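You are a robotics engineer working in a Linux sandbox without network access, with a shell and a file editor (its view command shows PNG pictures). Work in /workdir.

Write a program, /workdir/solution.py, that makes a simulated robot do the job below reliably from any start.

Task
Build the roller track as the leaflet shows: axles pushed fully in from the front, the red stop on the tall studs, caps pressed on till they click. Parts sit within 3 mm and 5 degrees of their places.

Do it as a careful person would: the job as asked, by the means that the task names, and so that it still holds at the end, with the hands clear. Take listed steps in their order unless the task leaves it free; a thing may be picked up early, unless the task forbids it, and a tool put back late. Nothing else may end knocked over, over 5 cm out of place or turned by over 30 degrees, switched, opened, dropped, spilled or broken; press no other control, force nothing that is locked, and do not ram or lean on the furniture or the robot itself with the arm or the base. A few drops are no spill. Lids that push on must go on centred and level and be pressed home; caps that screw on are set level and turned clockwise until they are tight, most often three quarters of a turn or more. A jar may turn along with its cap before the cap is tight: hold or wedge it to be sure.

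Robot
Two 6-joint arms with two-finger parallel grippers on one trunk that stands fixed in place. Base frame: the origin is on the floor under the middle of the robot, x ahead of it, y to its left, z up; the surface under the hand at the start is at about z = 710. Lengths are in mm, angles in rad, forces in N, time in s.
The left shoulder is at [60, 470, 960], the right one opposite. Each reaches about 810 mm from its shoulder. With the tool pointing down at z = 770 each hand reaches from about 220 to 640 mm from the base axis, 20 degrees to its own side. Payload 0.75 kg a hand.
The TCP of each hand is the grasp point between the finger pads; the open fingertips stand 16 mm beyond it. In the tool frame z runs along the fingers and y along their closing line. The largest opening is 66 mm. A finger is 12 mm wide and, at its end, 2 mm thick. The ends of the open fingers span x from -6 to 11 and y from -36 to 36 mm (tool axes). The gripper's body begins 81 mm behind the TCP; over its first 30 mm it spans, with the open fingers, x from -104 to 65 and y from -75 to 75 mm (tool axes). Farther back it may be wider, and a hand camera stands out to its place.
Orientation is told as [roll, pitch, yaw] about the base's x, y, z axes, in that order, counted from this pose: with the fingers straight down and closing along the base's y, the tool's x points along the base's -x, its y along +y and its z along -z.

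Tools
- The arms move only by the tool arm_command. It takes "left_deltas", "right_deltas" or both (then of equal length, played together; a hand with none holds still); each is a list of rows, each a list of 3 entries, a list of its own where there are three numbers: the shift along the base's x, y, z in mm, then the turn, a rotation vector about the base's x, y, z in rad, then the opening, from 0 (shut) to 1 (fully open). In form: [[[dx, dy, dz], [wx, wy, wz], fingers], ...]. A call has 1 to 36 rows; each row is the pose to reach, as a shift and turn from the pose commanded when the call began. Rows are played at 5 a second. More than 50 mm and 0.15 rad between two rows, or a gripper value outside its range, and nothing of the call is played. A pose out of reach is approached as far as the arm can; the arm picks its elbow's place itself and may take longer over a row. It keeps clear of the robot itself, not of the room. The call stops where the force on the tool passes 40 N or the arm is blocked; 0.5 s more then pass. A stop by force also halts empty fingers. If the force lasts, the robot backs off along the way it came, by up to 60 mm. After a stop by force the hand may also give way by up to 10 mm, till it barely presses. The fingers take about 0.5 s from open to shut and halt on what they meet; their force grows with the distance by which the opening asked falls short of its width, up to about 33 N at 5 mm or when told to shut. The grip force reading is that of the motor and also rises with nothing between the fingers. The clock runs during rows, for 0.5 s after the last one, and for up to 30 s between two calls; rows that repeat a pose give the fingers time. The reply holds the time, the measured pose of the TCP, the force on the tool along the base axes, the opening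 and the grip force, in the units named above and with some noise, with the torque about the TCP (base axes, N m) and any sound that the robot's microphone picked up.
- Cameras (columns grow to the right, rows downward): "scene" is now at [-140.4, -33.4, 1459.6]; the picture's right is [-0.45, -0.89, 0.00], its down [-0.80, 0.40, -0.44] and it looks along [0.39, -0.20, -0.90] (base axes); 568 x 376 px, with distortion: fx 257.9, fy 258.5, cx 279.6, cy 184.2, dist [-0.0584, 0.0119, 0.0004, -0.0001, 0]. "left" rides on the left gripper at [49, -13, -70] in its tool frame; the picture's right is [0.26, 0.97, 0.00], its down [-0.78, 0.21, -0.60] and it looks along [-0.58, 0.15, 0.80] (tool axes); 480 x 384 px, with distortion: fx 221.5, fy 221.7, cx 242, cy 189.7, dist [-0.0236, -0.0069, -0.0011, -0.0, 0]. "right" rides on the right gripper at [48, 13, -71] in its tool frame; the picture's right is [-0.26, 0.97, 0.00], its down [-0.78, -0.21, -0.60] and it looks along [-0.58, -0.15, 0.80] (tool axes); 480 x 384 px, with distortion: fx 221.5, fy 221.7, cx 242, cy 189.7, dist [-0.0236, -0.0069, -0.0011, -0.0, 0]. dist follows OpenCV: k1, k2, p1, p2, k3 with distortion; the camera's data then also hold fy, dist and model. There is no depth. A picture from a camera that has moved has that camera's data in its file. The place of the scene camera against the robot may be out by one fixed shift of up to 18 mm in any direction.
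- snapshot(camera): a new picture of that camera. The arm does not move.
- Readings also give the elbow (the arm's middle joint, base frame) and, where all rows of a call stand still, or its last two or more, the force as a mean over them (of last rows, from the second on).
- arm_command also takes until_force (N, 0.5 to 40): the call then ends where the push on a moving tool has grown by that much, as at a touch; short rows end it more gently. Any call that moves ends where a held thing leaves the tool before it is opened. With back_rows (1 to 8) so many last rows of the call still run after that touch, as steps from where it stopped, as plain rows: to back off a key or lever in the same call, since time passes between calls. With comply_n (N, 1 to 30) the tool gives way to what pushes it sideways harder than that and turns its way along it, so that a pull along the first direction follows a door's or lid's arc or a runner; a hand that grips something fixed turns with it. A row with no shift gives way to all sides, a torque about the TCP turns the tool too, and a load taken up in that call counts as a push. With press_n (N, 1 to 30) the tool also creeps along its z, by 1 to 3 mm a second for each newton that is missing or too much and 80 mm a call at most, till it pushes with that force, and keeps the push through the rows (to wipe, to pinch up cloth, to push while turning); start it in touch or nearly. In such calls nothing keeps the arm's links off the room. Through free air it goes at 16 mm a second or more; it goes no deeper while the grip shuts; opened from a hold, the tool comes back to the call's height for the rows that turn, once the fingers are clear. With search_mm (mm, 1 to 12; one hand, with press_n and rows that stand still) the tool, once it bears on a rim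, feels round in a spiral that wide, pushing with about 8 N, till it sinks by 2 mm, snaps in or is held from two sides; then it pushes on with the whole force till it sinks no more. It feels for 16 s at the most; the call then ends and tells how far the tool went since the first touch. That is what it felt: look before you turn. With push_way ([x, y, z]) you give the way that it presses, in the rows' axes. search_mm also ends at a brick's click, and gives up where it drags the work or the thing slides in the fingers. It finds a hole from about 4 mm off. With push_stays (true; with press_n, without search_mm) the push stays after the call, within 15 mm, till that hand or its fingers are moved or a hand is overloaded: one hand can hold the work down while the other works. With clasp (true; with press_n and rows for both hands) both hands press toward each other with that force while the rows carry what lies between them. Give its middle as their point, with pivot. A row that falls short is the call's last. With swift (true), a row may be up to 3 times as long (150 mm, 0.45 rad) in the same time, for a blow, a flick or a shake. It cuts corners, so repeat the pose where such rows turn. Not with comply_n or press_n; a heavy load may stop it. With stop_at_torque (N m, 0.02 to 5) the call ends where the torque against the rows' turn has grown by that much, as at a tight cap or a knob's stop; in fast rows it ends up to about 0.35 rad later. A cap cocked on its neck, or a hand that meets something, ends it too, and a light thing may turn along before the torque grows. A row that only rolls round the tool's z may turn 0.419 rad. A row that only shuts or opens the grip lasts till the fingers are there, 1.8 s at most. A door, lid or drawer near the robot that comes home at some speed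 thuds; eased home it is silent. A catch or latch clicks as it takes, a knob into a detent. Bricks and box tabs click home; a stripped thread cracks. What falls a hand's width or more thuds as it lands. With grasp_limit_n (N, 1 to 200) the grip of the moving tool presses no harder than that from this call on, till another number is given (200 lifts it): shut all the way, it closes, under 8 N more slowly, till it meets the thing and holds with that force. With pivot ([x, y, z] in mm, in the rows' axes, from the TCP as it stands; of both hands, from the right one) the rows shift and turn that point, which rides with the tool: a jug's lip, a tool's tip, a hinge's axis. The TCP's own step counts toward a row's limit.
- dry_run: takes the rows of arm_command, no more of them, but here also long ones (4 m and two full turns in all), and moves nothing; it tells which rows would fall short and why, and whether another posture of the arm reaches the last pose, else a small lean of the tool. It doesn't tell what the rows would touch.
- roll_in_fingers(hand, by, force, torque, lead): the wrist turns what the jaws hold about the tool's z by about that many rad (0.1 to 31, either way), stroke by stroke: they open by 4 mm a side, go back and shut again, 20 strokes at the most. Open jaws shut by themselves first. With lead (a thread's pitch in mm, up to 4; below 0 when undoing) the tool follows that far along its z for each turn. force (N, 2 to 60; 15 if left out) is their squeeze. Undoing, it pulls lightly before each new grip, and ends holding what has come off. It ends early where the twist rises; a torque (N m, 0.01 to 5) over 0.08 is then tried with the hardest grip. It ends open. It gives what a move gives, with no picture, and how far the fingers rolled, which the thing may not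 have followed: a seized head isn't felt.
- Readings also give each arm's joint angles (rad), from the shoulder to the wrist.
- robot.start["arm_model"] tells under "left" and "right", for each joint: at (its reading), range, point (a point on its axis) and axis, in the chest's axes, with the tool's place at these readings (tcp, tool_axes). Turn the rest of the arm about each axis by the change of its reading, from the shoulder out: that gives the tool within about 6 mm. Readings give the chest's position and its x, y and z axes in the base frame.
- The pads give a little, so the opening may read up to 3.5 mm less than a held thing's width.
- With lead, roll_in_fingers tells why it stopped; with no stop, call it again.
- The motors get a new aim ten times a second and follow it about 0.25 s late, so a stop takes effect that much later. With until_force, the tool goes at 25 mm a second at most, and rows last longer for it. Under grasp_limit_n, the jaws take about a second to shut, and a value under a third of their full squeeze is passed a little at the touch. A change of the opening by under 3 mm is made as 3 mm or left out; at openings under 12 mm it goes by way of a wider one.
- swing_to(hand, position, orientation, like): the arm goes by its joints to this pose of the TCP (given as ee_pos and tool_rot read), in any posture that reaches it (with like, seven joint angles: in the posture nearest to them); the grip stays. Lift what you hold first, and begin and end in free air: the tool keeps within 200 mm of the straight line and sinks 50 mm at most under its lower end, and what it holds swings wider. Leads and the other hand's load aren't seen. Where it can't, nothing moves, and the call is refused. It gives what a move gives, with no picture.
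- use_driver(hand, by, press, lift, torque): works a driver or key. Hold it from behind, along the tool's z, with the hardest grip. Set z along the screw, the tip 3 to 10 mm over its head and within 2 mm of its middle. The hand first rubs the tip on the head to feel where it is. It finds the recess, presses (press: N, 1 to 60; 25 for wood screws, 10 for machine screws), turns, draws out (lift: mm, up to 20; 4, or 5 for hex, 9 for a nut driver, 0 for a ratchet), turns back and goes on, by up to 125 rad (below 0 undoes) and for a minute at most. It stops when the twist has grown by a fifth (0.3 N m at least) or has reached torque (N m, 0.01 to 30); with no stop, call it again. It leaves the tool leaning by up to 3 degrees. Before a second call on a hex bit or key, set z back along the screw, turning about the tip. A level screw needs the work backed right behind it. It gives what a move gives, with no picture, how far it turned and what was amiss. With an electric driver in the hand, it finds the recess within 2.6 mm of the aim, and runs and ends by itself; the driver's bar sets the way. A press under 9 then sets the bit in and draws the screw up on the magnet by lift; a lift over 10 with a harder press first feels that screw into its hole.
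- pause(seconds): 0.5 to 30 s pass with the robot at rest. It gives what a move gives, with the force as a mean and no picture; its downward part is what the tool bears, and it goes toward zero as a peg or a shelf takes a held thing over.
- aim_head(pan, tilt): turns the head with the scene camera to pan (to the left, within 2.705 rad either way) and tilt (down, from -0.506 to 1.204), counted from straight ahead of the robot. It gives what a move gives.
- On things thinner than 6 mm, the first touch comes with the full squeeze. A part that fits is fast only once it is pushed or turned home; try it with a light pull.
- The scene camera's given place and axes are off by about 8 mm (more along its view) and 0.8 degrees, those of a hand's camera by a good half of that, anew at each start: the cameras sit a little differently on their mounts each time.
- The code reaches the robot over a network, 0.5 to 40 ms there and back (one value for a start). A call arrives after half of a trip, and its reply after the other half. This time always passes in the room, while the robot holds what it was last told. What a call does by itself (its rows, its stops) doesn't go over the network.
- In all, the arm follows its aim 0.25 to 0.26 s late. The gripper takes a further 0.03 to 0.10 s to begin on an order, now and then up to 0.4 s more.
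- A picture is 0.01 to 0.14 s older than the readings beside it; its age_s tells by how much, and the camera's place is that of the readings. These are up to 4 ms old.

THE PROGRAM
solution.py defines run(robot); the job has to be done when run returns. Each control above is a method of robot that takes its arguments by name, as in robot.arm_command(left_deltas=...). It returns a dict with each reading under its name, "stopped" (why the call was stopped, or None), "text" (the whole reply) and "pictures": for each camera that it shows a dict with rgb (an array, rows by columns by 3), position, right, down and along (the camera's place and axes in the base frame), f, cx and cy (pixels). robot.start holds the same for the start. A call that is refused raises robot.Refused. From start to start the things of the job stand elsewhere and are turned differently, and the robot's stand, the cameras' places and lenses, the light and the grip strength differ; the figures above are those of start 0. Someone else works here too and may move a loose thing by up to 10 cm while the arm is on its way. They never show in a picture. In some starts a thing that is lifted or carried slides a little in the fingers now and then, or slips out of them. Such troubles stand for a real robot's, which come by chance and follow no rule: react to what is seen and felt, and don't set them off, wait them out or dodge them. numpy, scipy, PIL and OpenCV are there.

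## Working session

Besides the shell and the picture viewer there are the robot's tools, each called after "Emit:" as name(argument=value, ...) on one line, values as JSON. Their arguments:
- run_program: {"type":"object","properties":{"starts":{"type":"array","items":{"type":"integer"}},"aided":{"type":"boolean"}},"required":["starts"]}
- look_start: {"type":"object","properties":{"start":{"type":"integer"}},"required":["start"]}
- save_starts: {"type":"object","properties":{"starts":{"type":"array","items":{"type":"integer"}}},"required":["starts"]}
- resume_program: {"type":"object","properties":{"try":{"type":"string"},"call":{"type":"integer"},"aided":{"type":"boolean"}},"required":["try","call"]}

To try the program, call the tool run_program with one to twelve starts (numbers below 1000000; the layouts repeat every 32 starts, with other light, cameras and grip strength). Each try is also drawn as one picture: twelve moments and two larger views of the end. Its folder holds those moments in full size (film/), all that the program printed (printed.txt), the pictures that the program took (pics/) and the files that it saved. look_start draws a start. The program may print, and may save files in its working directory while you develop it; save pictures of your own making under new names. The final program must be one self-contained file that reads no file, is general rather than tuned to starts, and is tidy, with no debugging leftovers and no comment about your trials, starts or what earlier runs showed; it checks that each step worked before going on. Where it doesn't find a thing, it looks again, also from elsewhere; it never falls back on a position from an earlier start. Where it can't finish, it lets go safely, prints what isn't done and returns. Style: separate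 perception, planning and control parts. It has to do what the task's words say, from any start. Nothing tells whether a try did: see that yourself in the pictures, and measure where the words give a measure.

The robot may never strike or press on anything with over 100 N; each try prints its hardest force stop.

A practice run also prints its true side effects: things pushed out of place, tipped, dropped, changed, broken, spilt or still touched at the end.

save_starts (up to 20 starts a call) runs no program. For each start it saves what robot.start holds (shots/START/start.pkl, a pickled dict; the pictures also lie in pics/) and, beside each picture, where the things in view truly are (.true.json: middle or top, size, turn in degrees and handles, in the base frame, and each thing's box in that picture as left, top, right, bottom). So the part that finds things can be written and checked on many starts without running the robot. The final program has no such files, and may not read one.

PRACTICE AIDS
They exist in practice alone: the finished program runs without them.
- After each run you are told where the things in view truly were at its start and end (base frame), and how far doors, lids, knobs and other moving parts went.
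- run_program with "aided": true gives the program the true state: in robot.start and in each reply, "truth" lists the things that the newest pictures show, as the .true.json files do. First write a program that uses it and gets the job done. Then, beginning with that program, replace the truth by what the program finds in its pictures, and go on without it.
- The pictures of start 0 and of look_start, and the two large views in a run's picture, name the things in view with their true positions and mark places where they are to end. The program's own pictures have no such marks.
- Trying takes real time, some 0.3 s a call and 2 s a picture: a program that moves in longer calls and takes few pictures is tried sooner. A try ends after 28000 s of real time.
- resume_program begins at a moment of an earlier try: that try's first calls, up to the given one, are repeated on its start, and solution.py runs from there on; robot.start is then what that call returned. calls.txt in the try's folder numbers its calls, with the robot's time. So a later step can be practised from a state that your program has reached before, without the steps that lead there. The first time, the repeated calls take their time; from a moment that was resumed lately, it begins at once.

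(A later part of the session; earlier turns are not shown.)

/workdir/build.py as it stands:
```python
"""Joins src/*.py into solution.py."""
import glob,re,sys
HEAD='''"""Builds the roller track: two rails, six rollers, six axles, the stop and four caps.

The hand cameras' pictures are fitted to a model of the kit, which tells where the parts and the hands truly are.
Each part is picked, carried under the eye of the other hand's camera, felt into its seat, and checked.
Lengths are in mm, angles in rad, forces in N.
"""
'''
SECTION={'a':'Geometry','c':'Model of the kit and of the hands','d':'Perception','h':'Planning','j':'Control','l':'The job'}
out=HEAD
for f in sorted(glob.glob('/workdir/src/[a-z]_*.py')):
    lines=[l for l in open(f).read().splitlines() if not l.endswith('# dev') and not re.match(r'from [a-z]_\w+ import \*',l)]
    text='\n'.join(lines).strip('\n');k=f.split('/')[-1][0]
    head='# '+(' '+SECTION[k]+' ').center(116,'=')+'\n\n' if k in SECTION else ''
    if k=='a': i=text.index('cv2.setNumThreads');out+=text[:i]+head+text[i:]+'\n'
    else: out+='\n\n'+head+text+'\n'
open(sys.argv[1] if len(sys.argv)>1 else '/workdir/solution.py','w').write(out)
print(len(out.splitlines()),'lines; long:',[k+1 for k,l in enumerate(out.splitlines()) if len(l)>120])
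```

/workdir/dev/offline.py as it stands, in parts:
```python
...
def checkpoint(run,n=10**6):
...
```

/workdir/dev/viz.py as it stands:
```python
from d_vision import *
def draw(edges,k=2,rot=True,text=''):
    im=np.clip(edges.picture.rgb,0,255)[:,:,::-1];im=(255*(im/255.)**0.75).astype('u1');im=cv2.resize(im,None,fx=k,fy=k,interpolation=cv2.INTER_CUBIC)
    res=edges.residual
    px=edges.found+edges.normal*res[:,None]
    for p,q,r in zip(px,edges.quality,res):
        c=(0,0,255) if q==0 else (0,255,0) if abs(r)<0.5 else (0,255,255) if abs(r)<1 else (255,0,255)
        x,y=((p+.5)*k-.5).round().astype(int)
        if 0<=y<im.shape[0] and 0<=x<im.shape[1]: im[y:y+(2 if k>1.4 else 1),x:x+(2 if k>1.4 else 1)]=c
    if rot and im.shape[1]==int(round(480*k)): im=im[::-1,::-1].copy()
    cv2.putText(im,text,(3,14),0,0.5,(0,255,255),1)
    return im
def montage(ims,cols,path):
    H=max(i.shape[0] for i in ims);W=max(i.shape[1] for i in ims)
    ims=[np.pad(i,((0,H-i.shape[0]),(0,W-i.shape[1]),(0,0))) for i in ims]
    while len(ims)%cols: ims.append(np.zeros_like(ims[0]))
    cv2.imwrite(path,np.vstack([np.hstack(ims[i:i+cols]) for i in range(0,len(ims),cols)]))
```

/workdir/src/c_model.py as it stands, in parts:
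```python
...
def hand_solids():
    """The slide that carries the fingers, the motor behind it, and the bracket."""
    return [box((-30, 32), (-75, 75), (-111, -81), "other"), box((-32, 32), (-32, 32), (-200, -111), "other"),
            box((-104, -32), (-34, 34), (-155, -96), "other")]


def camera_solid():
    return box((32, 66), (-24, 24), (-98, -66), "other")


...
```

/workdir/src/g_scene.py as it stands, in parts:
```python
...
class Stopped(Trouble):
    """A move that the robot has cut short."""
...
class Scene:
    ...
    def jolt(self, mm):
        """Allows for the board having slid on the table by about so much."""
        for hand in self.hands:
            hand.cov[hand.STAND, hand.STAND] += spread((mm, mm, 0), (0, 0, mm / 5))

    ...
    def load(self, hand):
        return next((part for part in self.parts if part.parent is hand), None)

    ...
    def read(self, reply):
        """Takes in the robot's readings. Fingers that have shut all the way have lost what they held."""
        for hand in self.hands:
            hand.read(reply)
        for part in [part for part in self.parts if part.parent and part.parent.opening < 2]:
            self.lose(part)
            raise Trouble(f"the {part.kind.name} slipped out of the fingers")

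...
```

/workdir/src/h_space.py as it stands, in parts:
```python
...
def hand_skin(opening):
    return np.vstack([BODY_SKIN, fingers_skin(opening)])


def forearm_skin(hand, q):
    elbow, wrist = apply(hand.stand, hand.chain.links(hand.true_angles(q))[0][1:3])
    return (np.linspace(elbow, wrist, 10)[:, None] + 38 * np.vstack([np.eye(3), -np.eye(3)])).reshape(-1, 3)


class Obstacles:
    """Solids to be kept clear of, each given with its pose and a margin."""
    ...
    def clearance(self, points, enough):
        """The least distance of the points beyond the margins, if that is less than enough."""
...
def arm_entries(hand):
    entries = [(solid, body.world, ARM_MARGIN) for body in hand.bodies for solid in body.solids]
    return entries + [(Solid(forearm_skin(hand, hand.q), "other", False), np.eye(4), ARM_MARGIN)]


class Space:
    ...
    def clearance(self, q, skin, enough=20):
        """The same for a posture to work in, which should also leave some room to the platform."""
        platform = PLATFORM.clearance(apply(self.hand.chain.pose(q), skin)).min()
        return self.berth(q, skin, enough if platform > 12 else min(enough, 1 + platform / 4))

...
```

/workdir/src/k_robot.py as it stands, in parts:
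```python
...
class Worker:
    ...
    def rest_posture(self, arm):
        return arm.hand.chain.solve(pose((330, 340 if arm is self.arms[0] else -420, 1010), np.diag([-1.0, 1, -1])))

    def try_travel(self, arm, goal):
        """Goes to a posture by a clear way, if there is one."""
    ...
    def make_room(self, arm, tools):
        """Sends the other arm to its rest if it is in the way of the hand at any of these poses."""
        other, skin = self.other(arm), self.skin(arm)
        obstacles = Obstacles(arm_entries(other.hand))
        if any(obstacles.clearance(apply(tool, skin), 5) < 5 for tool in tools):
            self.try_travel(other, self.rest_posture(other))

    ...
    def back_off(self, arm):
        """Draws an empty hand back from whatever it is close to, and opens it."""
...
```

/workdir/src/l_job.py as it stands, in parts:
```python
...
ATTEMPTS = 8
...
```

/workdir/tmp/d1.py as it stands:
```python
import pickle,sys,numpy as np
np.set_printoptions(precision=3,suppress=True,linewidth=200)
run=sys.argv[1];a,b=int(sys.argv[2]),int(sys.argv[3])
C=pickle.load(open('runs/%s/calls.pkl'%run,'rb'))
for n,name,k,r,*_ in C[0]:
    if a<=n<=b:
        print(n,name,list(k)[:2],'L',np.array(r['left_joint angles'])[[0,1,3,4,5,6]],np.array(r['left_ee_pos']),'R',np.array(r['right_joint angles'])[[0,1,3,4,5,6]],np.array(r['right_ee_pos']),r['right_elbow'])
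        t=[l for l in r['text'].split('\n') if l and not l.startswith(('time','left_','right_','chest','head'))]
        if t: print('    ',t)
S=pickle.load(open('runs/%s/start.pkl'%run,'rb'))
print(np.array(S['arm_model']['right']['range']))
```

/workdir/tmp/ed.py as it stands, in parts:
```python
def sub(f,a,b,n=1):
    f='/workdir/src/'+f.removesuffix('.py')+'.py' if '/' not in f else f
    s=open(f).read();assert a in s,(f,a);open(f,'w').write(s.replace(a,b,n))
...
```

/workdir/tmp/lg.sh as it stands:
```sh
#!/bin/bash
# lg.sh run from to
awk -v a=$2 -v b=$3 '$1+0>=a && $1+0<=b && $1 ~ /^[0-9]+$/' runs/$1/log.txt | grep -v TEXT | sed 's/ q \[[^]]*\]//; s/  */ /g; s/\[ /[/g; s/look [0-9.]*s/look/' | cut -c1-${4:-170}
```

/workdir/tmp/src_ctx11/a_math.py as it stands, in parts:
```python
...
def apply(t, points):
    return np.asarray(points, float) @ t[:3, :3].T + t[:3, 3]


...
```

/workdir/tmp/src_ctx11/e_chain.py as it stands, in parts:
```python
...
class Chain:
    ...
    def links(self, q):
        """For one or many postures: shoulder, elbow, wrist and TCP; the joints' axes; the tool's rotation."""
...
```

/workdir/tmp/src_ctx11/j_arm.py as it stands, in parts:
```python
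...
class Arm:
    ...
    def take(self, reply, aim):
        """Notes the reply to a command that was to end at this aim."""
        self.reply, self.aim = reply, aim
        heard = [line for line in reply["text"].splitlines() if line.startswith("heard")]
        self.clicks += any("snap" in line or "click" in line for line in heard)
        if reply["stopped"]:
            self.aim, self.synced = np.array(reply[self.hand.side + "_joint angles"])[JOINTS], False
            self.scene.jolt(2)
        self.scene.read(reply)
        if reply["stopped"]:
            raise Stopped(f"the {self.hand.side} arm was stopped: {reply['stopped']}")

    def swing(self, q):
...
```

```bash
cd /workdir && cat src/l_job.py
```

```text
from k_robot import *

ATTEMPTS = 8


class Job(Worker):
    """Builds the track in the leaflet's order."""

    def __init__(self, robot):
        super().__init__(robot)
        self.clicks_before = {}

    @property
    def clicks(self):
        return sum(arm.clicks for arm in self.arms)

    @property
    def carrier(self):
        return next((arm for arm in self.arms if self.scene.load(arm.hand)), None)

    def misfit(self, part, goal, way):
        offsets = part.keys - apply(goal, part.kind.keys)
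        print("keys", offsets.ravel())  # dev
        return lag_and_aside(offsets, way)

    def approach(self, arm, seat):
        """Brings the held part before a seat, under the other hand's eye; gives the pose that it is to end in."""
        part = self.scene.load(arm.hand)
        for count in range(4):
            grip = inv(part.local)
            cost, goal = seat.best(Space(self.scene, arm.hand), part.kind, grip, start=arm.hand.q)
            print("approach", round(cost, 1))  # dev
            if goal is None:
                return None
            before = shifted(goal, -seat.stroke * seat.way)
            if part.kind is AXLE and seat.mouths and count == 0:
                part.firm = False
                self.examine(arm, before)
                continue
            self.make_room(arm, [goal @ grip, before @ grip])
            self.travel(arm, arm.hand.posture(before @ grip))
            self.watch(arm, goal)
            self.look_at_load(arm, self.scene.hands, (8, 5, 3, 2), 1.5)
            if np.abs(apply(grip @ part.local, part.kind.keys) - part.kind.keys).max() < 5:
                break
        return goal

    def carry(self, arm, target, way, inside):
        """Moves the held part to a pose, in free air or inside a seat, and looks; gives its misfit."""
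        part = self.scene.load(arm.hand)
        arm.move(target @ inv(part.local), 8 if inside else 6, not inside)
        self.look_at_load(arm, self.scene.hands)
        return self.misfit(part, target, way)

    def enter(self, arm, seat, goal, mouth, blocks):
        """Lines the held part up with a mouth and feels it in, more widely after each block; tells if it went in."""
        part, way, inside = self.scene.load(arm.hand), seat.way, mouth is not seat.mouths[0]
        if not inside:
            goal = shifted(goal, np.cross(way, self.scene.random.normal(0, 0.4 * min(blocks, 3), 3)))
            if seat.bore is not None:
                goal = shifted(goal, (0, -2.3, 2.3)[blocks % 3] * arm.hand.local[:3, 1])
            for before in (7, 3, 3, 3, 3):
                lag, aside = self.carry(arm, shifted(goal, -(mouth.before + before) * way), way, False)
                if before < 4 and aside < 1.6 and abs(lag) < 2:
                    break
        else:
            self.advance(arm, seat, goal, mouth.before + 3)
        target = shifted(goal, -(mouth.before - 6.5) * way)
        arm.feel(target @ inv(part.local), way, mouth, 1.7 + 0.5 * min(blocks, 3))
        self.look_at_load(arm, self.scene.hands, sliding=1)
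        return self.misfit(part, target, way)[0] < (4.5 if inside else 2.8)

    def advance(self, arm, seat, goal, end):
        """Slides the held part, in growing steps, till so far before the goal or a stall; gives the way left."""
        part, way = self.scene.load(arm.hand), seat.way
        left = self.misfit(part, goal, way)[0] - end
        for step in (8, 16, 40, 40, 40):
            if abs(left) < 2:
                break
            wanted = left - np.clip(left, -step, step)
            left = wanted + self.carry(arm, shifted(goal, -(end + wanted) * way), way, True)[0]
            if abs(left - wanted) > 4.5 or wanted == 0 and step > 8 and left < 3:
                break
        return left

    def thread(self, arm, seat, goal):
        """Takes the held part through a seat's mouths to the goal; a bore's last one can be left to the fingertips."""
        part, ends = self.scene.load(arm.hand), [mouth.before + 3 for mouth in seat.mouths[1:]] + [0]
        for mouth, end in zip(seat.mouths, ends):
            for blocks in range(4):
                if self.enter(arm, seat, goal, mouth, blocks):
                    if self.advance(arm, seat, goal, end) < (5 if end else seat.glide):
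                        break
                print("BLOCKED", part.kind.name, mouth.before, blocks, arm.force)  # dev
                self.scene.jolt(0.5)
                part.firm &= mouth is not seat.mouths[0]
                if blocks and seat.bore is not None and mouth is seat.mouths[-1]:
                    break
            else:
                raise Trouble(f"the {part.kind.name} would not go in")
        if not seat.mouths and self.advance(arm, seat, goal, 0) > seat.glide:
            raise Trouble(f"the {part.kind.name} would not go down")

    def withdraw(self, arm, seat, goal):
        """Takes the held part back out of a seat; if it is stuck there, lets go of it."""
        try:
            self.look_at_load(arm, self.scene.hands, (8, 5, 3, 2), 1.5)
            stuck = self.advance(arm, seat, goal, seat.stroke) < -16
        except Trouble:
            stuck = seat.lag(self.scene.load(arm.hand)) < seat.stroke - 16 if self.carrier else False
        if stuck:
            self.release(arm, 0, seat.bore)

    def insert(self, arm, seat, goal):
        """Sets the held part into the seat before it, and lets go."""
        try:
            self.thread(arm, seat, goal)
        except Trouble:
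            if self.carrier:
                self.withdraw(arm, seat, goal)
            raise
        self.release(arm, max((self.scene.load(arm.hand).world - goal)[2, 3], 0) * -seat.way[2], seat.bore)

    def put_down(self, arm, wanted=None):
        """Sets the held part down: on the wanted spot, else on the handiest one, else where it came from."""
        part, space = self.scene.load(arm.hand), Space(self.scene, arm.hand)
        grip = inv(part.local)
        handiest = sorted(spots(self.scene, part.kind), key=lambda spot: spot.best(space, part.kind, grip)[0])
        for spot in filter(None, [wanted, *handiest, part.origin is not None and Seat(part.origin)]):
            if (goal := self.approach(arm, spot)) is not None:
                self.insert(arm, spot, goal)
                return
        if self.scene.setbacks > 1:
            self.let_down(arm)
        raise Trouble(f"there is no place to put the {part.kind.name} down")

    def fetch(self, kind, seat):
        """Gets a part into a hand that can take it to the seat."""
        for _ in range(4):
            if not self.scene.loose(kind):
                raise Trouble(f"one {kind.name} can't be found")
            parts = [part for part in self.scene.loose(kind) if part.kind is kind]
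            toppled = [part for part in self.scene.loose(kind) if part not in parts]
            if plan := plan_righting(self.scene, toppled, seat, 50 if parts else 200):
                return self.pick(*plan, 25 * Z)
            if not parts or (plan := plan_next(self.scene, parts, seat)) is None:
                break
            part, transfer, spot = plan
            lag = seat.lag(part)
            print("fetch", round(transfer.cost, 1), transfer.hand.side, part.world[:3, 3], spot and spot.pose[:3, 3])  # dev
            arm = self.pick(part, transfer, 25 * Z if lag == np.inf else (lag - seat.stroke) * seat.way)
            if spot is None:
                return arm
            self.put_down(arm, spot)
        raise Trouble(f"no {kind.name} can be brought to its place")

    def seated(self, kind, seat):
        """The part that sits in this seat, if there is one."""
        for part in self.scene.parts:
            if part.kind is kind and part.parent is None and seat.lag(part) < seat.slack:
                part.built = True
                return part
        return None

    def place(self, kind, seat):
        """Puts a part into a seat, unless one is there; gives that part. After some setbacks it is gripped afresh."""
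        if self.carrier and self.scene.setbacks in (3, 6):
            self.put_down(self.carrier)
        if self.carrier is None:
            self.search(kind)
            if part := self.seated(kind, seat):
                return part
        arm = self.carrier or self.fetch(kind, seat)
        part = self.scene.load(arm.hand)
        while part.kind.righted and part.kind.proper is kind and (taker := self.hand_over(arm, seat)):
            arm = taker
        if part.kind is not kind or (goal := self.approach(arm, seat)) is None:
            self.put_down(arm)
            raise Trouble(f"the {kind.name} needs another grip")
        self.insert(arm, seat, goal)
        print("placed", kind.name, "%d/%.2f" % self.scene.fit.support([part]), np.round(self.misfit(part, goal, seat.way), 1))  # dev
        if self.scene.missed(part) or seat.lag(part) > seat.slack:
            self.verify(part)
        if not self.seated(kind, seat):
            raise Trouble(f"the {kind.name} did not stay in its place")
        return part

    def poise(self, part, seat, point):
        """Sets shut fingertips before a point of a part; gives the arm, and the tool's pose once the part is home."""
        lag, way = max(seat.lag(part) + seat.short, 0), seat.way
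        hand, tool = plan_press(self.scene, part, seat.home, point, way, lag + 14)
        if hand is None:
            raise Trouble(f"no hand can press on the {part.kind.name}")
        arm, start = self.arm_of(hand), shifted(tool, -way * (lag + 14))
        arm.grip(0)
        self.make_room(arm, [tool, start])
        self.travel(arm, hand.posture(start))
        self.scene.look(self.scene.hands, (8, 5, 3, 2))
        for _ in range(3):
            arm.move(shifted(tool, -way * (lag + 5)), 6)
            self.scene.look(self.scene.hands)
            if norm(np.cross((hand.local - tool)[:3, 3], way)) < 2:
                break
        return arm, tool

    def bring_forward(self):
        """Moves the caps that the rails would shut in to the front of the board, as far as that can be done."""
        if self.carrier:
            self.put_down(self.carrier)
        self.search(CAP)
        rails = [(RAIL.solids[0], rail_seat(x).home, 0) for x in (-STUD_X, STUD_X)]
        for cap in self.scene.loose(CAP):
            if not can_be_taken(self.scene, cap, rails) and (plan := plan_rescue(self.scene, [cap])):
                _, transfer, spot = plan
                print("forward", cap.world[:3, 3], round(transfer.cost, 1), transfer.hand.side, spot.pose[:3, 3])  # dev
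                self.put_down(self.pick(cap, transfer, 25 * Z), spot)

    def rail(self, x):
        self.place(RAIL, rail_seat(x))

    def roller(self, y):
        self.place(ROLLER, roller_seat(self.scene, y))

    def push_in(self, part, seat):
        """Pushes an axle home with the fingertips, first feeling for the far rail's hole; gives the way left."""
        arm, tool = self.poise(part, seat, np.array([-63.5, 0, -5]))
        feeling = seat.lag(part) > 4
        if feeling:
            arm.feel(shifted(tool, -10 * X), X, Mouth(0, [tool[:3, 3]]), 2)
            print("felt", gap(arm.hand.local, tool)[:3], arm.force)  # dev
        if not feeling or (tool - arm.hand.local)[0, 3] < 16:
            for beyond in (-1, 1.5):
                arm.move(shifted(tool, beyond * X), 4, False)
                print("pushed", gap(arm.hand.local, tool)[:3], arm.force)  # dev
            if (tool - arm.hand.local)[0, 3] > 4:
                arm.bear(tool, X, 15)
        lag = (tool - arm.hand.local)[0, 3]
        arm.move(shifted(arm.hand.local, -15 * X), 8, False)
        self.back_off(arm)
        return lag

    def axle(self, y):
        seat = axle_seat(self.scene, y)
        part = self.place(AXLE, seat)
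        lag = self.push_in(part, seat)
        part.local, part.cov = shifted(seat.home, -max(lag - 3, 0) * X), spread((2, 0.5, 0.5), 0.3)
        self.scene.look(self.scene.hands)
        print("home", "%d/%.2f" % self.scene.fit.support([part]), gap(part.world, seat.home)[:3])  # dev
        if not self.scene.seen(part) or seat.lag(part) + seat.short > 2:
            self.verify(part)
        if not self.seated(AXLE, seat) or seat.lag(part) + seat.short > 2:
            if seat.lag(part) > 3:
                part.built = False
                self.fetch(AXLE, seat)
            raise Trouble("the axle would not go all the way in")

    def stop(self):
        self.place(STOP, stop_seat())

    def cap(self, x, y):
        seat, before = cap_seat(x, y), self.clicks_before.setdefault((x, y), self.clicks)
        part = self.place(CAP, seat)
        if self.clicks == before:
            arm, tool = self.poise(part, seat, 8.5 * Z)
            arm.move(shifted(tool, Z), 4, False)
            arm.bear(tool, -Z, 35)
            arm.move(shifted(arm.hand.local, 22 * Z), 8, False)
            part.local, part.cov = seat.home, spread(1, 1)
        if self.clicks == before:
            self.verify(part)
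            raise Trouble("the cap did not click")

    def inspect(self):
        """Looks the track over from the front, and pushes home any axle that stands out."""
        for part in self.scene.built(AXLE):
            part.cov = part.cov + spread((1.5, 0.2, 0.2), 0.1)
        for y in SLOTS[1::3]:
            self.view((-55, y, AXLE_HEIGHT), (170, 210, 260))
        for y in SLOTS:
            seat = axle_seat(self.scene, y)
            print("final", np.round(min(seat.lag(part) for part in self.scene.built(AXLE)) + seat.short, 1))  # dev
            if min(seat.lag(part) for part in self.scene.built(AXLE)) + seat.short > 2:
                self.axle(y)

    def retire(self):
        """Lets go of whatever is held, and takes both arms to their rests."""
        if self.carrier:
            (self.put_down if self.scene.setbacks < 3 else self.let_down)(self.carrier)
        for arm in self.arms:
            self.back_off(arm)
        for arm in self.arms:
            self.travel(arm, self.rest_posture(arm))

    def persist(self, step, *arguments):
        """Does a step; after a trouble, gets the hands clear and takes it up again. Gives the reason if it fails."""
        for self.scene.setbacks in range(ATTEMPTS):
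            try:
                for arm in self.arms if self.scene.setbacks else ():
                    self.back_off(arm)
                step(*arguments)
                return None
            except (Trouble, self.robot.Refused, np.linalg.LinAlgError) as trouble:
                print("TROUBLE", self.scene.setbacks, trouble)  # dev
                reason = str(trouble)
        return reason

    def stages(self):
        """Each stage as (its name, the kind of part that it adds, its step, the arguments of each of its turns)."""
        return [("finding the parts", None, self.survey, [()]),
                ("bringing the caps within reach", None, self.bring_forward, [()]),
                ("the rails", RAIL, self.rail, [(STUD_X,), (-STUD_X,)]),
                ("the rollers", ROLLER, self.roller, [(y,) for y in SLOTS]),
                ("the axles", AXLE, self.axle, [(y,) for y in SLOTS]),
                ("the stop", STOP, self.stop, [()]),
                ("the caps", CAP, self.cap, [(x, y) for y in (-STUD_Y, STUD_Y) for x in (STUD_X, -STUD_X)]),
                ("the last check", None, self.inspect, [()])]

    def build(self):
        """Goes through the stages for as long as each part gets to its seat; gives what isn't done."""
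        undone, stages = [], self.stages()
        for number, (name, kind, step, turns) in enumerate(stages):
            for count, arguments in enumerate(turns):
                if reason := self.persist(step, *arguments):
                    undone.append(f"{name} ({reason})")
                    if number == 0 or kind and len(self.scene.built(kind)) <= count:
                        return undone + [stage[0] for stage in stages[number + 1:]]
        return undone


def run(robot):
    job = Job(robot)
    undone = job.build()
    if reason := job.persist(job.retire):
        undone.append(f"clearing the hands ({reason})")
    print("Not done: " + "; ".join(undone) if undone else "The roller track is built.")
```

```bash
cd /workdir && cat dev/offline.py | head -70; ls runs/047_start322/ck; grep -n "class Stopped\|class Trouble" -A2 src/*.py; grep -n "make_room\|arm_entries\|forearm_skin" src/*.py
```

```text
import os;os.environ['OFFLINE']='1';os.environ['OPENBLAS_NUM_THREADS']='1'
import sys,pickle,json,glob,time
sys.path[:0]=['/workdir/src','/workdir/dev']
import numpy as np,cv2
from l_job import *
import viz
np.set_printoptions(precision=1,suppress=True,linewidth=220)
import c_model
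KIND={n.lower():k for n,k in vars(c_model).items() if isinstance(k,Kind)};NAME={k:n for n,k in KIND.items()}
def files(run):
    return [f for f in sorted(glob.glob('/workdir/runs/%s/pics/*.png'%run),key=lambda f:(int(os.path.basename(f).split('_')[0]),f)) if not os.path.basename(f).startswith('000')]
def data(f):
    d=json.load(open(f[:-4]+'.json'));d['rgb']=cv2.imread(f)[:,:,::-1];return d
class Fake:
    def __init__(s,run):
        s.run=run;s.start=pickle.load(open('/workdir/runs/%s/start.pkl'%run,'rb'));s.files=files(run);s.at=0
        for f in sorted(glob.glob('/workdir/runs/*_%s/start.pkl'%run.split('_')[1])):
            if 'left' not in s.start['pictures'] and 'left' in (d:=pickle.load(open(f,'rb')))['pictures']: s.start=d
    def snapshot(s,camera):
        f=s.files[s.at];s.at+=1;assert camera in f,(camera,f);return {'pictures':{camera:data(f)}}
def looks(run):
    f=open('/workdir/runs/%s/looks.pkl'%run,'rb');out=[]
    while True:
        try: out.append(pickle.load(f))
        except Exception: return out
_c={}
def state(run,L):
    if run not in _c: _c.clear();r=Fake(run);_c[run]=r,Scene(r)
    r,s=_c[run];r.at=L['shot']
    for h,(e,c,q,o,b,cam,g) in zip(s.hands,L['hands']):
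        h.errors,h.cov,h.base,h.gain=e.copy(),c.copy(),b,g;h.camera.local=cam;h.set(q,o)
    s.parts=[]
    for name,local,cov,par,seat in L['parts']:
        p=Part(KIND[name],local,cov);p.built=seat is not None and seat is not False;p.parent=par and s.hands[SIDES.index(par)];s.parts.append(p)
    return s,[s.hands[SIDES.index(x)] for x in L['sides']]
def replay(run,L):
    s,hands=state(run,L);s.look(hands,L['windows'],L['sliding']);return s
def at(run,n): return next(L for L in looks(run) if L['n']>=n)
def shots(scene,k=1.5,text=''): return [viz.draw(e,k,text=text) for e in scene.fit.edges]
def checkpoint(run,n=10**6):
    import c_model
    r=Fake(run)
    class Un(pickle.Unpickler):
        def persistent_load(s,i): return r if i=='robot' else None if i=='none' else getattr(c_model,i[5:])
    f=[f for f in sorted(glob.glob('/workdir/runs/%s/ck/*.pkl'%run)) if int(f[-8:-4])<=n][-1]
    job,_=Un(open(f,'rb')).load();s=job.scene;s.pictures=[]
    for p in s.parts: p.solids=p.kind.solids;p.firm=getattr(p,'firm',False);p.stray=getattr(p,'stray',False)
    s.kit.solids,s.room.solids=kit_solids(),room_solids()
    for h in s.hands:
        h.solids=hand_solids()+[camera_solid()]
        for f,k in zip(h.fingers,(-1,1)): f.solids=finger_solids(k)
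    return job
1208.pkl
index.txt
src/g_scene.py:7:class Trouble(Exception):
src/g_scene.py-8-    """A step that can't be done."""
src/g_scene.py-9-
--
src/g_scene.py:11:class Stopped(Trouble):
src/g_scene.py-12-    """A move that the robot has cut short."""
src/g_scene.py-13-
src/h_space.py:20:def forearm_skin(hand, q):
src/h_space.py:51:def arm_entries(hand):
src/h_space.py:53:    return entries + [(Solid(forearm_skin(hand, hand.q), "other", False), np.eye(4), ARM_MARGIN)]
src/h_space.py:92:        points = np.vstack([apply(tool, skin), forearm_skin(self.hand, q)])
src/k_robot.py:23:        return Space(self.scene, arm.hand, arm_entries(self.other(arm).hand))
src/k_robot.py:54:    def make_room(self, arm, tools):
src/k_robot.py:57:        obstacles = Obstacles(arm_entries(other.hand))
src/k_robot.py:122:                self.make_room(arm, [arm.hand.place(q)])
src/k_robot.py:198:        self.make_room(arm, [tool, tool @ pose(-30 * Z)])
src/k_robot.py:222:        self.make_room(giver, [plan.air @ grip])
src/k_robot.py:250:        entries, now = arm_entries(hand), hand.q
src/k_robot.py:252:        entries += arm_entries(hand)
src/k_robot.py:263:            self.make_room(arm, [arm.hand.place(q)])
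src/l_job.py:40:            self.make_room(arm, [goal @ grip, before @ grip])
src/l_job.py:196:        self.make_room(arm, [tool, start])
```

```bash
cd /workdir && bash tmp/lg.sh 044_start321 792 812 200; python3 tmp/d1.py 044_start321 799 804 | head -14
```

```text
 792 1072.9 move r 1 miss [-0.2 0.4 -1.6 -0. 0.1 0. ] F [4.7, 4.0, -4.4] w 14.2
 794 1072.9 look kit 718/0.77 l [0.1 0.3 0.1 0. 0. 0. ] r [0.7 0.1 0.2 -0. 0.1 0. ]
 794 1072.9 keys [0.5 0.7 -1.8 0.5 0.6 -1.5]
 795 1080.9 move r 36 miss [-4.1 0.7 -2.6 -0.4 0.7 0. ] F [-8.3, -3.4, 1.2] w 14.2
 797 1080.9 look kit 816/0.78 l [-0. 0. -0.6 0.1 0.1 0. ] r [-0.3 0.4 -0. 0.2 0. -0. ]
 797 1080.9 keys [-4.5 1.1 -4.2 -4.5 1. -3.4]
 797 1080.9 keys [-6. 1.1 -4.2 -6. 1. -3.4]
 798 1082.0 move r 1 miss [-6. 2.4 -2.2 -0.1 0.7 0.1] F [-11.6, -3.2, -3.7] w 14.2
 800 1082.0 look kit 805/0.80 l [0. -0.2 0.1 -0. 0. -0. ] r [0.1 -1.2 -0.2 -0. 0.1 -0.1]
 800 1082.0 keys [-6. 1.2 -4.1 -6. 1.2 -3.3]
 802 1085.7 move r 4 miss [0.6 -0.7 -1.8 -1.8 2.4 0.1] F [-1.6, -0.9, -4.1] w 23.2
 805 1087.1 look kit 1091/0.86 l [0.3 -0. 0.2 -0.1 0. 0. ] r [-0.3 0. -0.2 -0.2 0.3 0.1]
 805 1087.1 keys [-5.7 0.4 -0.4 -5.7 0.7 -0.4]
 805 1087.1 placed axle 71/0.92 [5.7 0.8]
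 808 1098.4 move r 42 miss [-0.9 1.3 -0.9 1.4 -2. 0.4] F [-2.7, -3.4, 3.0] w 0.0
 810 1098.4 look kit 901/0.85 l [-0.2 -0.1 0.5 -0.1 -0.1 -0. ] r [-1. -0.4 -0.4 -0.1 0.3 -0. ]
 811 1099.9 move r 2 miss [-0.6 -0.6 -0.9 1.3 -2.1 0.5] F [-2.9, -4.0, 2.8] w 0.0
801 arm_command ['right_deltas'] L [ 0.946  0.511  1.923  1.878  0.578 -1.477] [284.7 -18.7 858.8] R [ 0.74   0.475  1.963  0.021  0.745 -2.374] [ 335.5 -214.4  771.5] [199.9, -342.3, 1199.8]
     ["right hand out of reach, approached as far as the arm can: row 1 (row 1: the arm can't take that pose from this posture; short by 0.0 mm and 0.052 rad)", "right joints allow a turn about the tool's z of: [5.411, -0.698]"]
802 arm_command ['right_deltas'] L [ 0.946  0.511  1.923  1.878  0.578 -1.477] [284.7 -18.7 859. ] R [ 0.735  0.431  1.911  0.028  0.892 -2.386] [ 336.1 -214.3  799.8] [193.1, -350.2, 1208.0]
     ["right joints allow a turn about the tool's z of: [5.411, -0.524]"]
803 arm_command ['right_deltas'] L [ 0.946  0.511  1.923  1.878  0.578 -1.477] [284.6 -18.5 859. ] R [ 0.735  0.426  1.909  0.03   0.892 -2.388] [ 336.5 -213.5  801.7] [191.9, -350.3, 1209.2]
     ["right joints allow a turn about the tool's z of: [5.411, -0.524]"]
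[[-3.054  3.054]
 [-1.815  1.222]
 [ 0.     0.   ]
 [ 0.035  3.107]
 [-3.054  3.054]
 [-1.833  2.199]
 [-3.054  3.054]]
```

```bash
cd /workdir && cat > tmp/d2.py <<'EOF'
from offline import *
job=checkpoint('047_start322',1208);s=job.scene
L,R=s.hands
for ql,qr,tag in [([1.367,0.874,0.576,-0.024,0.918,1.159],[0.796,0.82,1.356,0.253,0.367,-0.325],'ok'),([1.367,0.874,0.576,-0.024,0.918,1.159],[0.798,0.838,1.347,0.255,0.365,-0.325],'limit')]:
    L.set(np.array(ql),66);R.set(np.array(qr),66)
    for a,b in((R,L),(L,R)):
        O=Obstacles(arm_entries(b))
        print(tag,a.side,'forearm',O.clearance(forearm_skin(a,a.q),200),'hand',O.clearance(apply(a.local,hand_skin(66)),200))
    print(L.chain.links(L.q)[0],R.chain.links(R.q)[0])
print([ (x.low,x.high) for x in hand_solids()+[camera_solid()]])
EOF
PYTHONPATH=$PYTHONPATH:tmp:dev python3 tmp/d2.py
```

```text
ok right forearm 0.5325080460692106 hand 110.70480040679922
ok left forearm 101.46568339346908 hand -6.450003483333205
[[  60.1  469.9  960. ]
 [ 114.3  207.2 1106.9]
 [ 174.6  -84.5 1143.1]
 [ 206.6 -220.4 1000.3]] [[  60.1 -470.1  960. ]
 [ 241.9 -284.3 1121.1]
 [ 414.5 -108.   950.5]
 [ 481.4  -14.   787.5]]
limit right forearm 1.0421574034900942 hand 113.1049712548953
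limit left forearm 101.07453099300682 hand -4.660643473790287
[[  60.1  469.9  960. ]
 [ 114.3  207.2 1106.9]
 [ 174.6  -84.5 1143.1]
 [ 206.6 -220.4 1000.3]] [[  60.1 -470.1  960. ]
 [ 243.6 -281.9 1116.4]
 [ 414.7 -106.3  943.6]
 [ 480.6  -13.   779.8]]
[(array([ -30.,  -75., -111.]), array([ 32.,  75., -81.])), (array([ -32.,  -32., -200.]), array([  32.,   32., -111.])), (array([-104.,  -34., -155.]), array([-32.,  34., -96.])), (array([ 32., -24., -98.]), array([ 66.,  24., -66.]))]
```

```bash
cd /workdir && head -12 src/a_math.py && cat > tmp/e1.py <<'EOF'
from ed import *
sub('j_arm','''        if reply["stopped"]:
            self.aim, self.synced = np.array(reply[self.hand.side + "_joint angles"])[JOINTS], False
            self.scene.jolt(2)
        self.scene.read(reply)
        if reply["stopped"]:
            raise Stopped(f"the {self.hand.side} arm was stopped: {reply['stopped']}")
''','''        stop = reply["stopped"] or "out of reach" in reply["text"] and "it fell short"
        if stop:
            self.aim, self.synced = np.array(reply[self.hand.side + "_joint angles"])[JOINTS], False
            self.scene.jolt(2)
        self.scene.read(reply)
        if stop:
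            raise Stopped(f"the {self.hand.side} arm was stopped: {stop}")
''')
sub('h_space','''    return (np.linspace(elbow, wrist, 10)[:, None] + 38 * np.vstack([np.eye(3), -np.eye(3)])).reshape(-1, 3)
''','''    rings = np.multiply.outer([60] + [38] * 9, np.vstack([np.eye(3), -np.eye(3)]))
    return (np.linspace(elbow, wrist, 10)[:, None] + rings).reshape(-1, 3)
''')
sub('k_robot','''        """Sends the other arm to its rest if it is in the way of the hand at any of these poses."""
        other, skin = self.other(arm), self.skin(arm)
        obstacles = Obstacles(arm_entries(other.hand))
        if any(obstacles.clearance(apply(tool, skin), 5) < 5 for tool in tools):
''','''        """Sends the other arm to its rest if it is in the way of this one at any of these poses."""
        other, skins = self.other(arm), [apply(tool, self.skin(arm)) for tool in tools]
        skins += [forearm_skin(arm.hand, q) for q in map(arm.hand.posture, tools) if q is not None]
        if Obstacles(arm_entries(other.hand)).clearance(np.vstack(skins), 5) < 5:
''')
sub('l_job','''    def persist(self, step, *arguments):
        """Does a step; after a trouble, gets the hands clear and takes it up again. Gives the reason if it fails."""
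        for self.scene.setbacks in range(ATTEMPTS):
            try:
                for arm in self.arms if self.scene.setbacks else ():
                    self.back_off(arm)
''','''    def regroup(self):
        """Gets the empty hands clear after a trouble; after some troubles they start afresh from their rests."""
        for arm in self.arms:
            for _ in range(2):
                with suppress(Stopped):
                    self.back_off(arm)
                    break
        for arm in self.arms:
            if self.scene.setbacks in (2, 5) and self.scene.load(arm.hand) is None:
                self.try_travel(arm, self.rest_posture(arm))

    def persist(self, step, *arguments):
        """Does a step; after a trouble, takes it up again. Gives the reason if it fails."""
        for self.scene.setbacks in range(ATTEMPTS):
            try:
                if self.scene.setbacks:
                    self.regroup()
''')
EOF
cat tmp/ed.py; cat dev/stub.py; cat solution.py; grep -n "persist" dev/*.py
```

```text
from collections import namedtuple
from copy import copy
from functools import cache
from itertools import product, takewhile

import cv2
import numpy as np
from scipy.linalg import block_diag
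from scipy.spatial import ConvexHull, cKDTree
from scipy.spatial.transform import Rotation

cv2.setNumThreads(1)
def sub(f,a,b,n=1):
    f='/workdir/src/'+f.removesuffix('.py')+'.py' if '/' not in f else f
    s=open(f).read();assert a in s,(f,a);open(f,'w').write(s.replace(a,b,n))
def between(f,a,b,new):
    f='/workdir/src/'+f.removesuffix('.py')+'.py' if '/' not in f else f
    s=open(f).read();i=s.index(a);j=s.index(b,i) if b else len(s);open(f,'w').write(s[:i]+new+s[j:])
import sys;sys.path[:0]=['/workdir/src','/workdir/dev']
from harness import *
from l_job import *
def run(robot): main(robot, lambda r: steps(r, Job))
import sys;sys.path[:0]=['/workdir/src','/workdir/dev']
from drops import *
def run(robot):
    t=robot.start['time'];main(robot, lambda r: steps(r, Drops, last=3 if t<100 else 9 if t<1000 else 99))
dev/harness.py:86:    def persistent_id(s,o):
dev/harness.py:96:        def persistent_load(s,i): return robot if i=='robot' else None if i=='none' else getattr(c_model,i[5:])
dev/harness.py:138:            if reason:=w.persist(step,*a):
dev/harness.py:143:    say('=== retire',w.persist(w.retire))
dev/offline.py:44:        def persistent_load(s,i): return r if i=='robot' else None if i=='none' else getattr(c_model,i[5:])
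```

```bash
cd /workdir && cat >> tmp/e1.py <<'EOF'
sub('a_math','from copy import copy\n','from contextlib import suppress\nfrom copy import copy\n')
EOF
cp -r src tmp/src_ctx12 && PYTHONPATH=$PYTHONPATH:tmp:dev python3 tmp/e1.py && PYTHONPATH=$PYTHONPATH:tmp:dev python3 tmp/d2.py | head -2; cp dev/stub.py solution.py; cat dev/drops.py; bash tmp/lg.sh 044_start329 0 400 150 | grep -v "look\|move\|keys\|target\|close" | head -70
```

```text
ok right forearm -1.6875039940724506 hand 110.70480040679922
ok left forearm 83.76391281212199 hand -20.92561538909871
import sys;sys.path[:0]=['/workdir/src','/workdir/dev']
from harness import *
from l_job import *
class Drops(Job):
    """Lets go of parts on the way, to practise finding them again."""
    KINDS=('rail','roller','axle','stop','cap')
    def __init__(s,robot):
        Job.__init__(s,robot);s.rng=np.random.default_rng(int(abs(robot.start['left_ee_pos'][0])*1000))
        s.due={k.name:int(s.rng.integers(k.count)) for k in KINDS if k.name in s.KINDS};s.armed=False
    def pick(s,part,*a):
        arm=Job.pick(s,part,*a);n=part.kind.name
        s.armed=s.due.get(n)==0;s.due[n]=s.due.get(n,-1)-1
        return arm
    def try_travel(s,arm,goal):
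        part=s.scene.load(arm.hand)
        if not(part and s.armed): return Job.try_travel(s,arm,goal)
        def follow(postures,free=True):
            s.armed=False;k=int(s.rng.integers(1,min(len(postures),30)+1));Arm.follow(arm,postures[:k],False)
            say('DROPPED',part.kind.name,k,len(postures),part.world[:3,3]);arm.grip(part.kind.width+8);arm.grip(0)
            Arm.follow(arm,postures[k:] or postures[-1:])
        arm.follow=follow
        try: return Job.try_travel(s,arm,goal)
        finally: del arm.follow
 0 0.0 === step 0 survey []
 5 3.2 seek roller 30 [-19.3 258.7 14.5] [0.1 0.3 -0.4] 0.92 14/0.86 1
 5 3.2 seek roller 30 [-134.8 257.5 14.9] [-0.3 0.1 -0. ] 0.95 15/1.00 1
 5 3.2 seek roller 30 [-19.3 202.6 14.7] [0.3 0.4 1.7] 0.89 16/0.88 1
 5 3.2 seek roller 30 [-19.3 317.2 14.1] [-0.2 0.4 1.3] 0.96 17/0.94 1
 5 3.2 seek roller 30 [-134. 201.6 14.8] [0.1 0. 1. ] 0.93 10/1.00 1
 5 3.2 seek roller 30 [-135. 315.9 14.7] [-0.2 0.4 2.4] 0.97 20/1.00 1
 5 3.2 seek rail 14 [-163.9 -0.3 20.6] [-0.3 -0.6 0. ] 0.64 85/0.58 1
 5 3.2 seek rail 14 [-115.3 -0.9 20. ] [0.6 0.6 0.7] 0.6 48/0.94 1
 5 3.2 seek stop 20 [106.8 0.1 10.8] [-0.2 -0.2 -0.3] 0.74 29/0.97 1
 5 3.2 roller [-19.3 258.7 14.5] 14 0.86
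 5 3.2 roller [-134.8 257.5 14.9] 15 1.0
 5 3.2 roller [-19.3 202.6 14.7] 16 0.88
 5 3.2 roller [-19.3 317.2 14.1] 17 0.94
 5 3.2 roller [-134. 201.5 14.8] 10 1.0
 5 3.2 roller [-135. 315.9 14.7] 20 1.0
 5 3.2 rail [-163.9 -0.3 20.6] 51 0.98
 5 3.2 rail [-115.3 -0.9 20. ] 48 0.94
 5 3.2 stop [106.8 0.1 10.8] 29 0.97
 5 3.2 overview True [536.5 -153.4 722. ] 9 6.7s
 7 13.6 mount left True [47.3 -6. -69.8] 2.1s
 7 13.6 register 0.01 1147/0.96 [16.4 -1.4 2.6 -0. -0. -0. ]
 7 13.6 register left True [16.7 -1.6 3.1 -1.1 -1.5 -0.9] 1.6s
 7 13.6 seek cap 18 [78.9 320.9 9.3] [-0.2 -0.1 -32.7] 1.08 25/1.00 1
 7 13.6 seek cap 18 [78.3 272.7 9.3] [0. -0.2 -78.1] 1.11 22/1.00 1
 7 13.6 seek cap 18 [79.2 224.9 9.1] [-0.4 -0.3 81. ] 1.15 18/1.00 1
 7 13.6 seek cap 18 [80.1 176.5 9. ] [-0.7 -0.2 86.2] 0.38 7/1.00 1
 7 13.6 cap [78.9 320.9 9.3] 25 1.0
 7 13.6 cap [78.3 272.7 9.3] 22 1.0
 7 13.6 cap [79.2 224.9 9.1] 18 1.0
 7 13.6 cap [80.1 176.5 9. ] 7 1.0
 7 13.6 axle [-114. -215. 12.3] 0 0.0
 7 13.6 axle [-114. -265. 12.3] 0 0.0
 7 13.6 axle [-114. -315. 12.3] 0 0.0
 7 13.6 axle [37.1 -215.8 12.7] 28 0.89
 7 13.6 axle [38.3 -265.4 12.5] 30 0.93
 7 13.6 axle [37.2 -315.4 12.5] 19 0.37
 9 19.9 review 267 0.97
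 9 19.9 seek cap 18 [80.9 176.1 8.2] [-0.5 0.4 -27. ] 1.08 17/1.00 1
 9 19.9 cap [80.9 176.1 8.2] 17 1.0
 9 19.9 axle [-114. -215. 12.3] 0 0.0
 9 19.9 axle [-114. -265. 12.3] 0 0.0
 9 19.9 axle [-114. -315. 12.3] 0 0.0
 9 19.9 axle [38. -215. 12.3] 0 0.0
 9 19.9 axle [38. -315. 12.3] 0 0.0
 11 23.1 review 655 0.94
 11 23.1 axle [-115.1 -214.8 12.1] 17 0.71
 11 23.1 axle [-113.8 -264.9 12.3] 8 1.0
 11 23.1 axle [-114. -315. 12.3] 0 0.0
 11 23.1 axle [38.7 -214.8 12.1] 42 0.95
 11 23.1 axle [38.6 -314.9 12.2] 27 0.37
 14 30.7 mount right True [48.2 17.5 -74.7] 2.1s
 14 30.7 register 0.01 1039/0.94 [16.5 2.7 0. -0. -0. 0.1]
 14 30.7 register right True [16.6 2.9 0.2 -1.4 -1.2 2.9] 1.9s
 14 30.7 axle [-114. -214.4 12.2] 67 0.99
 14 30.7 axle [-114.1 -264.7 12.2] 59 1.0
 14 30.7 axle [-114.7 -315.2 12.3] 61 1.0
 14 30.7 axle [38.8 -315.2 12.3] 57 0.93
 16 37.1 review 286 0.87
 18 39.7 review 479 0.97
 20 43.9 == checkpoint survey; resume call 20 cpu 20
 20 43.9 === step 1 bring_forward []
 21 45.0 == checkpoint bring_forward; resume call 21 cpu 20
 21 45.0 === step 2 rail [48]
 21 45.0 fetch 8.1 right [-112.3 0. 20.5] None
 34 58.8 approach 5.1
 67 96.4 placed rail 240/0.92 [0.4 0.7]
 68 97.7 == checkpoint rail; resume call 68 cpu 27
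 68 97.7 === step 3 rail [-48]
 68 97.7 fetch 2.6 right [-160.4 -0. 20.9] None
```

Emit:
resume_program(try="runs/047_start322", call=1208)

```text
start 322: the program ran to its end; ended at 1869 s after 106 calls; force stops 0; side effects: none; picture: runs/048_start322/film.png
truly, at the start (base frame, mm): blue side rail middle [258.0, -255.0, 743.0], turned -90.0 degrees; blue side rail middle [306.0, -255.0, 743.0], turned -90.0 degrees; orange roller middle [289.0, 61.0, 737.0], turned -90.0 degrees; headed axle middle [304.0, -470.0, 734.0], turned -90.0 degrees; orange roller middle [289.0, 3.0, 737.0], turned -90.0 degrees; headed axle middle [304.0, -520.0, 734.0], turned -90.0 degrees; orange roller middle [288.0, -55.0, 737.0], turned -90.0 degrees; headed axle middle [304.0, -570.0, 734.0], turned -90.0 degrees; orange roller middle [401.0, 61.0, 737.0], turned -90.0 degrees; headed axle middle [456.0, -470.0, 734.0], turned -90.0 degrees; orange roller middle [401.0, 3.0, 737.0], turned -90.0 degrees; headed axle middle [456.0, -520.0, 734.0], turned -90.0 degrees; orange roller middle [400.0, -55.0, 737.0], turned -90.0 degrees; headed axle middle [456.0, -570.0, 734.0], turned -90.0 degrees; red end stop middle [521.0, -255.0, 733.0], turned -90.0 degrees; yellow stud cap middle [492.0, 81.0, 730.0], turned 31.0 degrees
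truly, at the end (base frame, mm): blue side rail middle [371.0, -255.0, 755.0], turned -90.0 degrees; blue side rail middle [467.0, -255.0, 755.0], turned -90.0 degrees; orange roller middle [420.0, -234.0, 763.0], turned -90.0 degrees; headed axle middle [415.0, -234.0, 764.0], turned -90.0 degrees; orange roller middle [420.0, -318.0, 763.0], turned -90.0 degrees; headed axle middle [415.0, -191.0, 764.0], turned -90.0 degrees; orange roller middle [420.0, -360.0, 763.0], turned -90.0 degrees; headed axle middle [415.0, -276.0, 764.0], turned -90.0 degrees; orange roller middle [420.0, -150.0, 763.0], turned -90.0 degrees; headed axle middle [415.0, -149.0, 764.0], turned -90.0 degrees; orange roller middle [420.0, -191.0, 763.0], turned -90.0 degrees; headed axle middle [414.0, -360.0, 764.0], turned -90.0 degrees; orange roller middle [420.0, -276.0, 763.0], turned -90.0 degrees; headed axle middle [414.0, -318.0, 764.0], turned -90.0 degrees; red end stop middle [419.0, -398.0, 787.0], turned 0.0 degrees; yellow stud cap middle [371.0, -112.0, 785.0], turned -29.0 degrees
truly, parts that move: packing carton right flap turns from -90 (shut) to 60 (open) degrees: 5 at the start, 5 to 5 on the way, 5 at the end
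```

```bash
cd /workdir; grep -v "look\|move \|keys" runs/048_start322/log.txt | cut -c1-150 | tail -32; python3 build.py tmp/solution_048.py; awk 'length>120' tmp/solution_048.py | wc -l; wc -l tmp/solution_048.py; python3 -m pyflakes tmp/solution_048.py 2>&1 | head
```

```text
1249 1780.2    bear [0. 0. 0.] [ 5.   4.1 -2.3] -2.0 0
1250 1781.3 TEXT arm_command heard: snap
1250 1781.3    bear [ 0.  0. -6.] [ -4.4  -4.2 -10.4] -0.1 1
1252 1783.7 == checkpoint cap; resume call 1252 cpu 7
1252 1783.7 === step 20 cap [-48.  143.1]
1252 1783.7 fetch 9.4 left [ 73.8 338.    7.7] None
1254 1788.6 target cap 30/0.87 [ 0.4 -1.6  0.1]
1256 1789.7 target cap 35/0.97 [ 0.1 -1.5  0.3]
1259 1791.9 close 37/0.97 [-5.1  0.9  5.3]
1261 1793.0 close 41/0.90 [ 1.5  1.  -1.3]
1264 1795.3 approach 4.6
1290 1831.3 placed cap 76/1.00 [-3.4  0.5]
1299 1845.6    bear [0. 0. 0.] [-0.8 -1.  -4.1] -1.3 0
1300 1846.8    bear [ 0.  0. -6.] [  0.3   0.3 -12.5] -1.3 0
1301 1847.9    bear [ -0.1  -0.1 -12. ] [ -3.8  -3.2 -18.9] -1.3 0
1302 1849.1    bear [  1.4   1.2 -18. ] [ -0.5  -0.3 -20.8] -0.8 0
1303 1850.2    bear [  1.6   1.3 -24. ] [  0.1  -0.3 -23.4] -0.8 0
1304 1851.4 TEXT arm_command heard: snap
1304 1851.4    bear [  1.6   1.4 -30. ] [ -0.2   0.4 -30.6] -0.3 1
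1306 1853.8 == checkpoint cap; resume call 1306 cpu 16
1306 1853.8 === step 21 inspect []
1309 1859.3 review 313 0.72
1311 1863.3 review 373 0.72
1311 1863.3 final -1.1
1311 1863.3 final 0.3
1311 1863.3 final 0.4
1311 1863.3 final 0.3
1311 1863.3 final 0.2
1311 1863.3 final -0.1
1312 1864.8 == checkpoint inspect; resume call 1312 cpu 17
1314 1868.8 === retire None
1314 1868.8 end cpu 18 ['VmHWM:\t  130440 kB\n']
2557 lines; long: []
0
2557 tmp/solution_048.py
python3.13: No module named pyflakes
```

```bash
cd /workdir && python3 build.py && head -30 solution.py && python3 -c "
import solution;print('ok')" && grep -n "dev\b\|print(" solution.py
```

```text
2557 lines; long: []
"""Builds the roller track: two rails, six rollers, six axles, the stop and four caps.

The hand cameras' pictures are fitted to a model of the kit, which tells where the parts and the hands truly are.
Each part is picked, carried under the eye of the other hand's camera, felt into its seat, and checked.
Lengths are in mm, angles in rad, forces in N.
"""
from collections import namedtuple
from contextlib import suppress
from copy import copy
from functools import cache
from itertools import product, takewhile

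import cv2
import numpy as np
from scipy.linalg import block_diag
from scipy.spatial import ConvexHull, cKDTree
from scipy.spatial.transform import Rotation

# ===================================================== Geometry =====================================================

cv2.setNumThreads(1)
X, Y, Z = np.eye(3)
DEG = np.pi / 180


def norm(v):
    return float(np.linalg.norm(v))


def unit(v):
ok
2557:    print("Not done: " + "; ".join(undone) if undone else "The roller track is built.")
```

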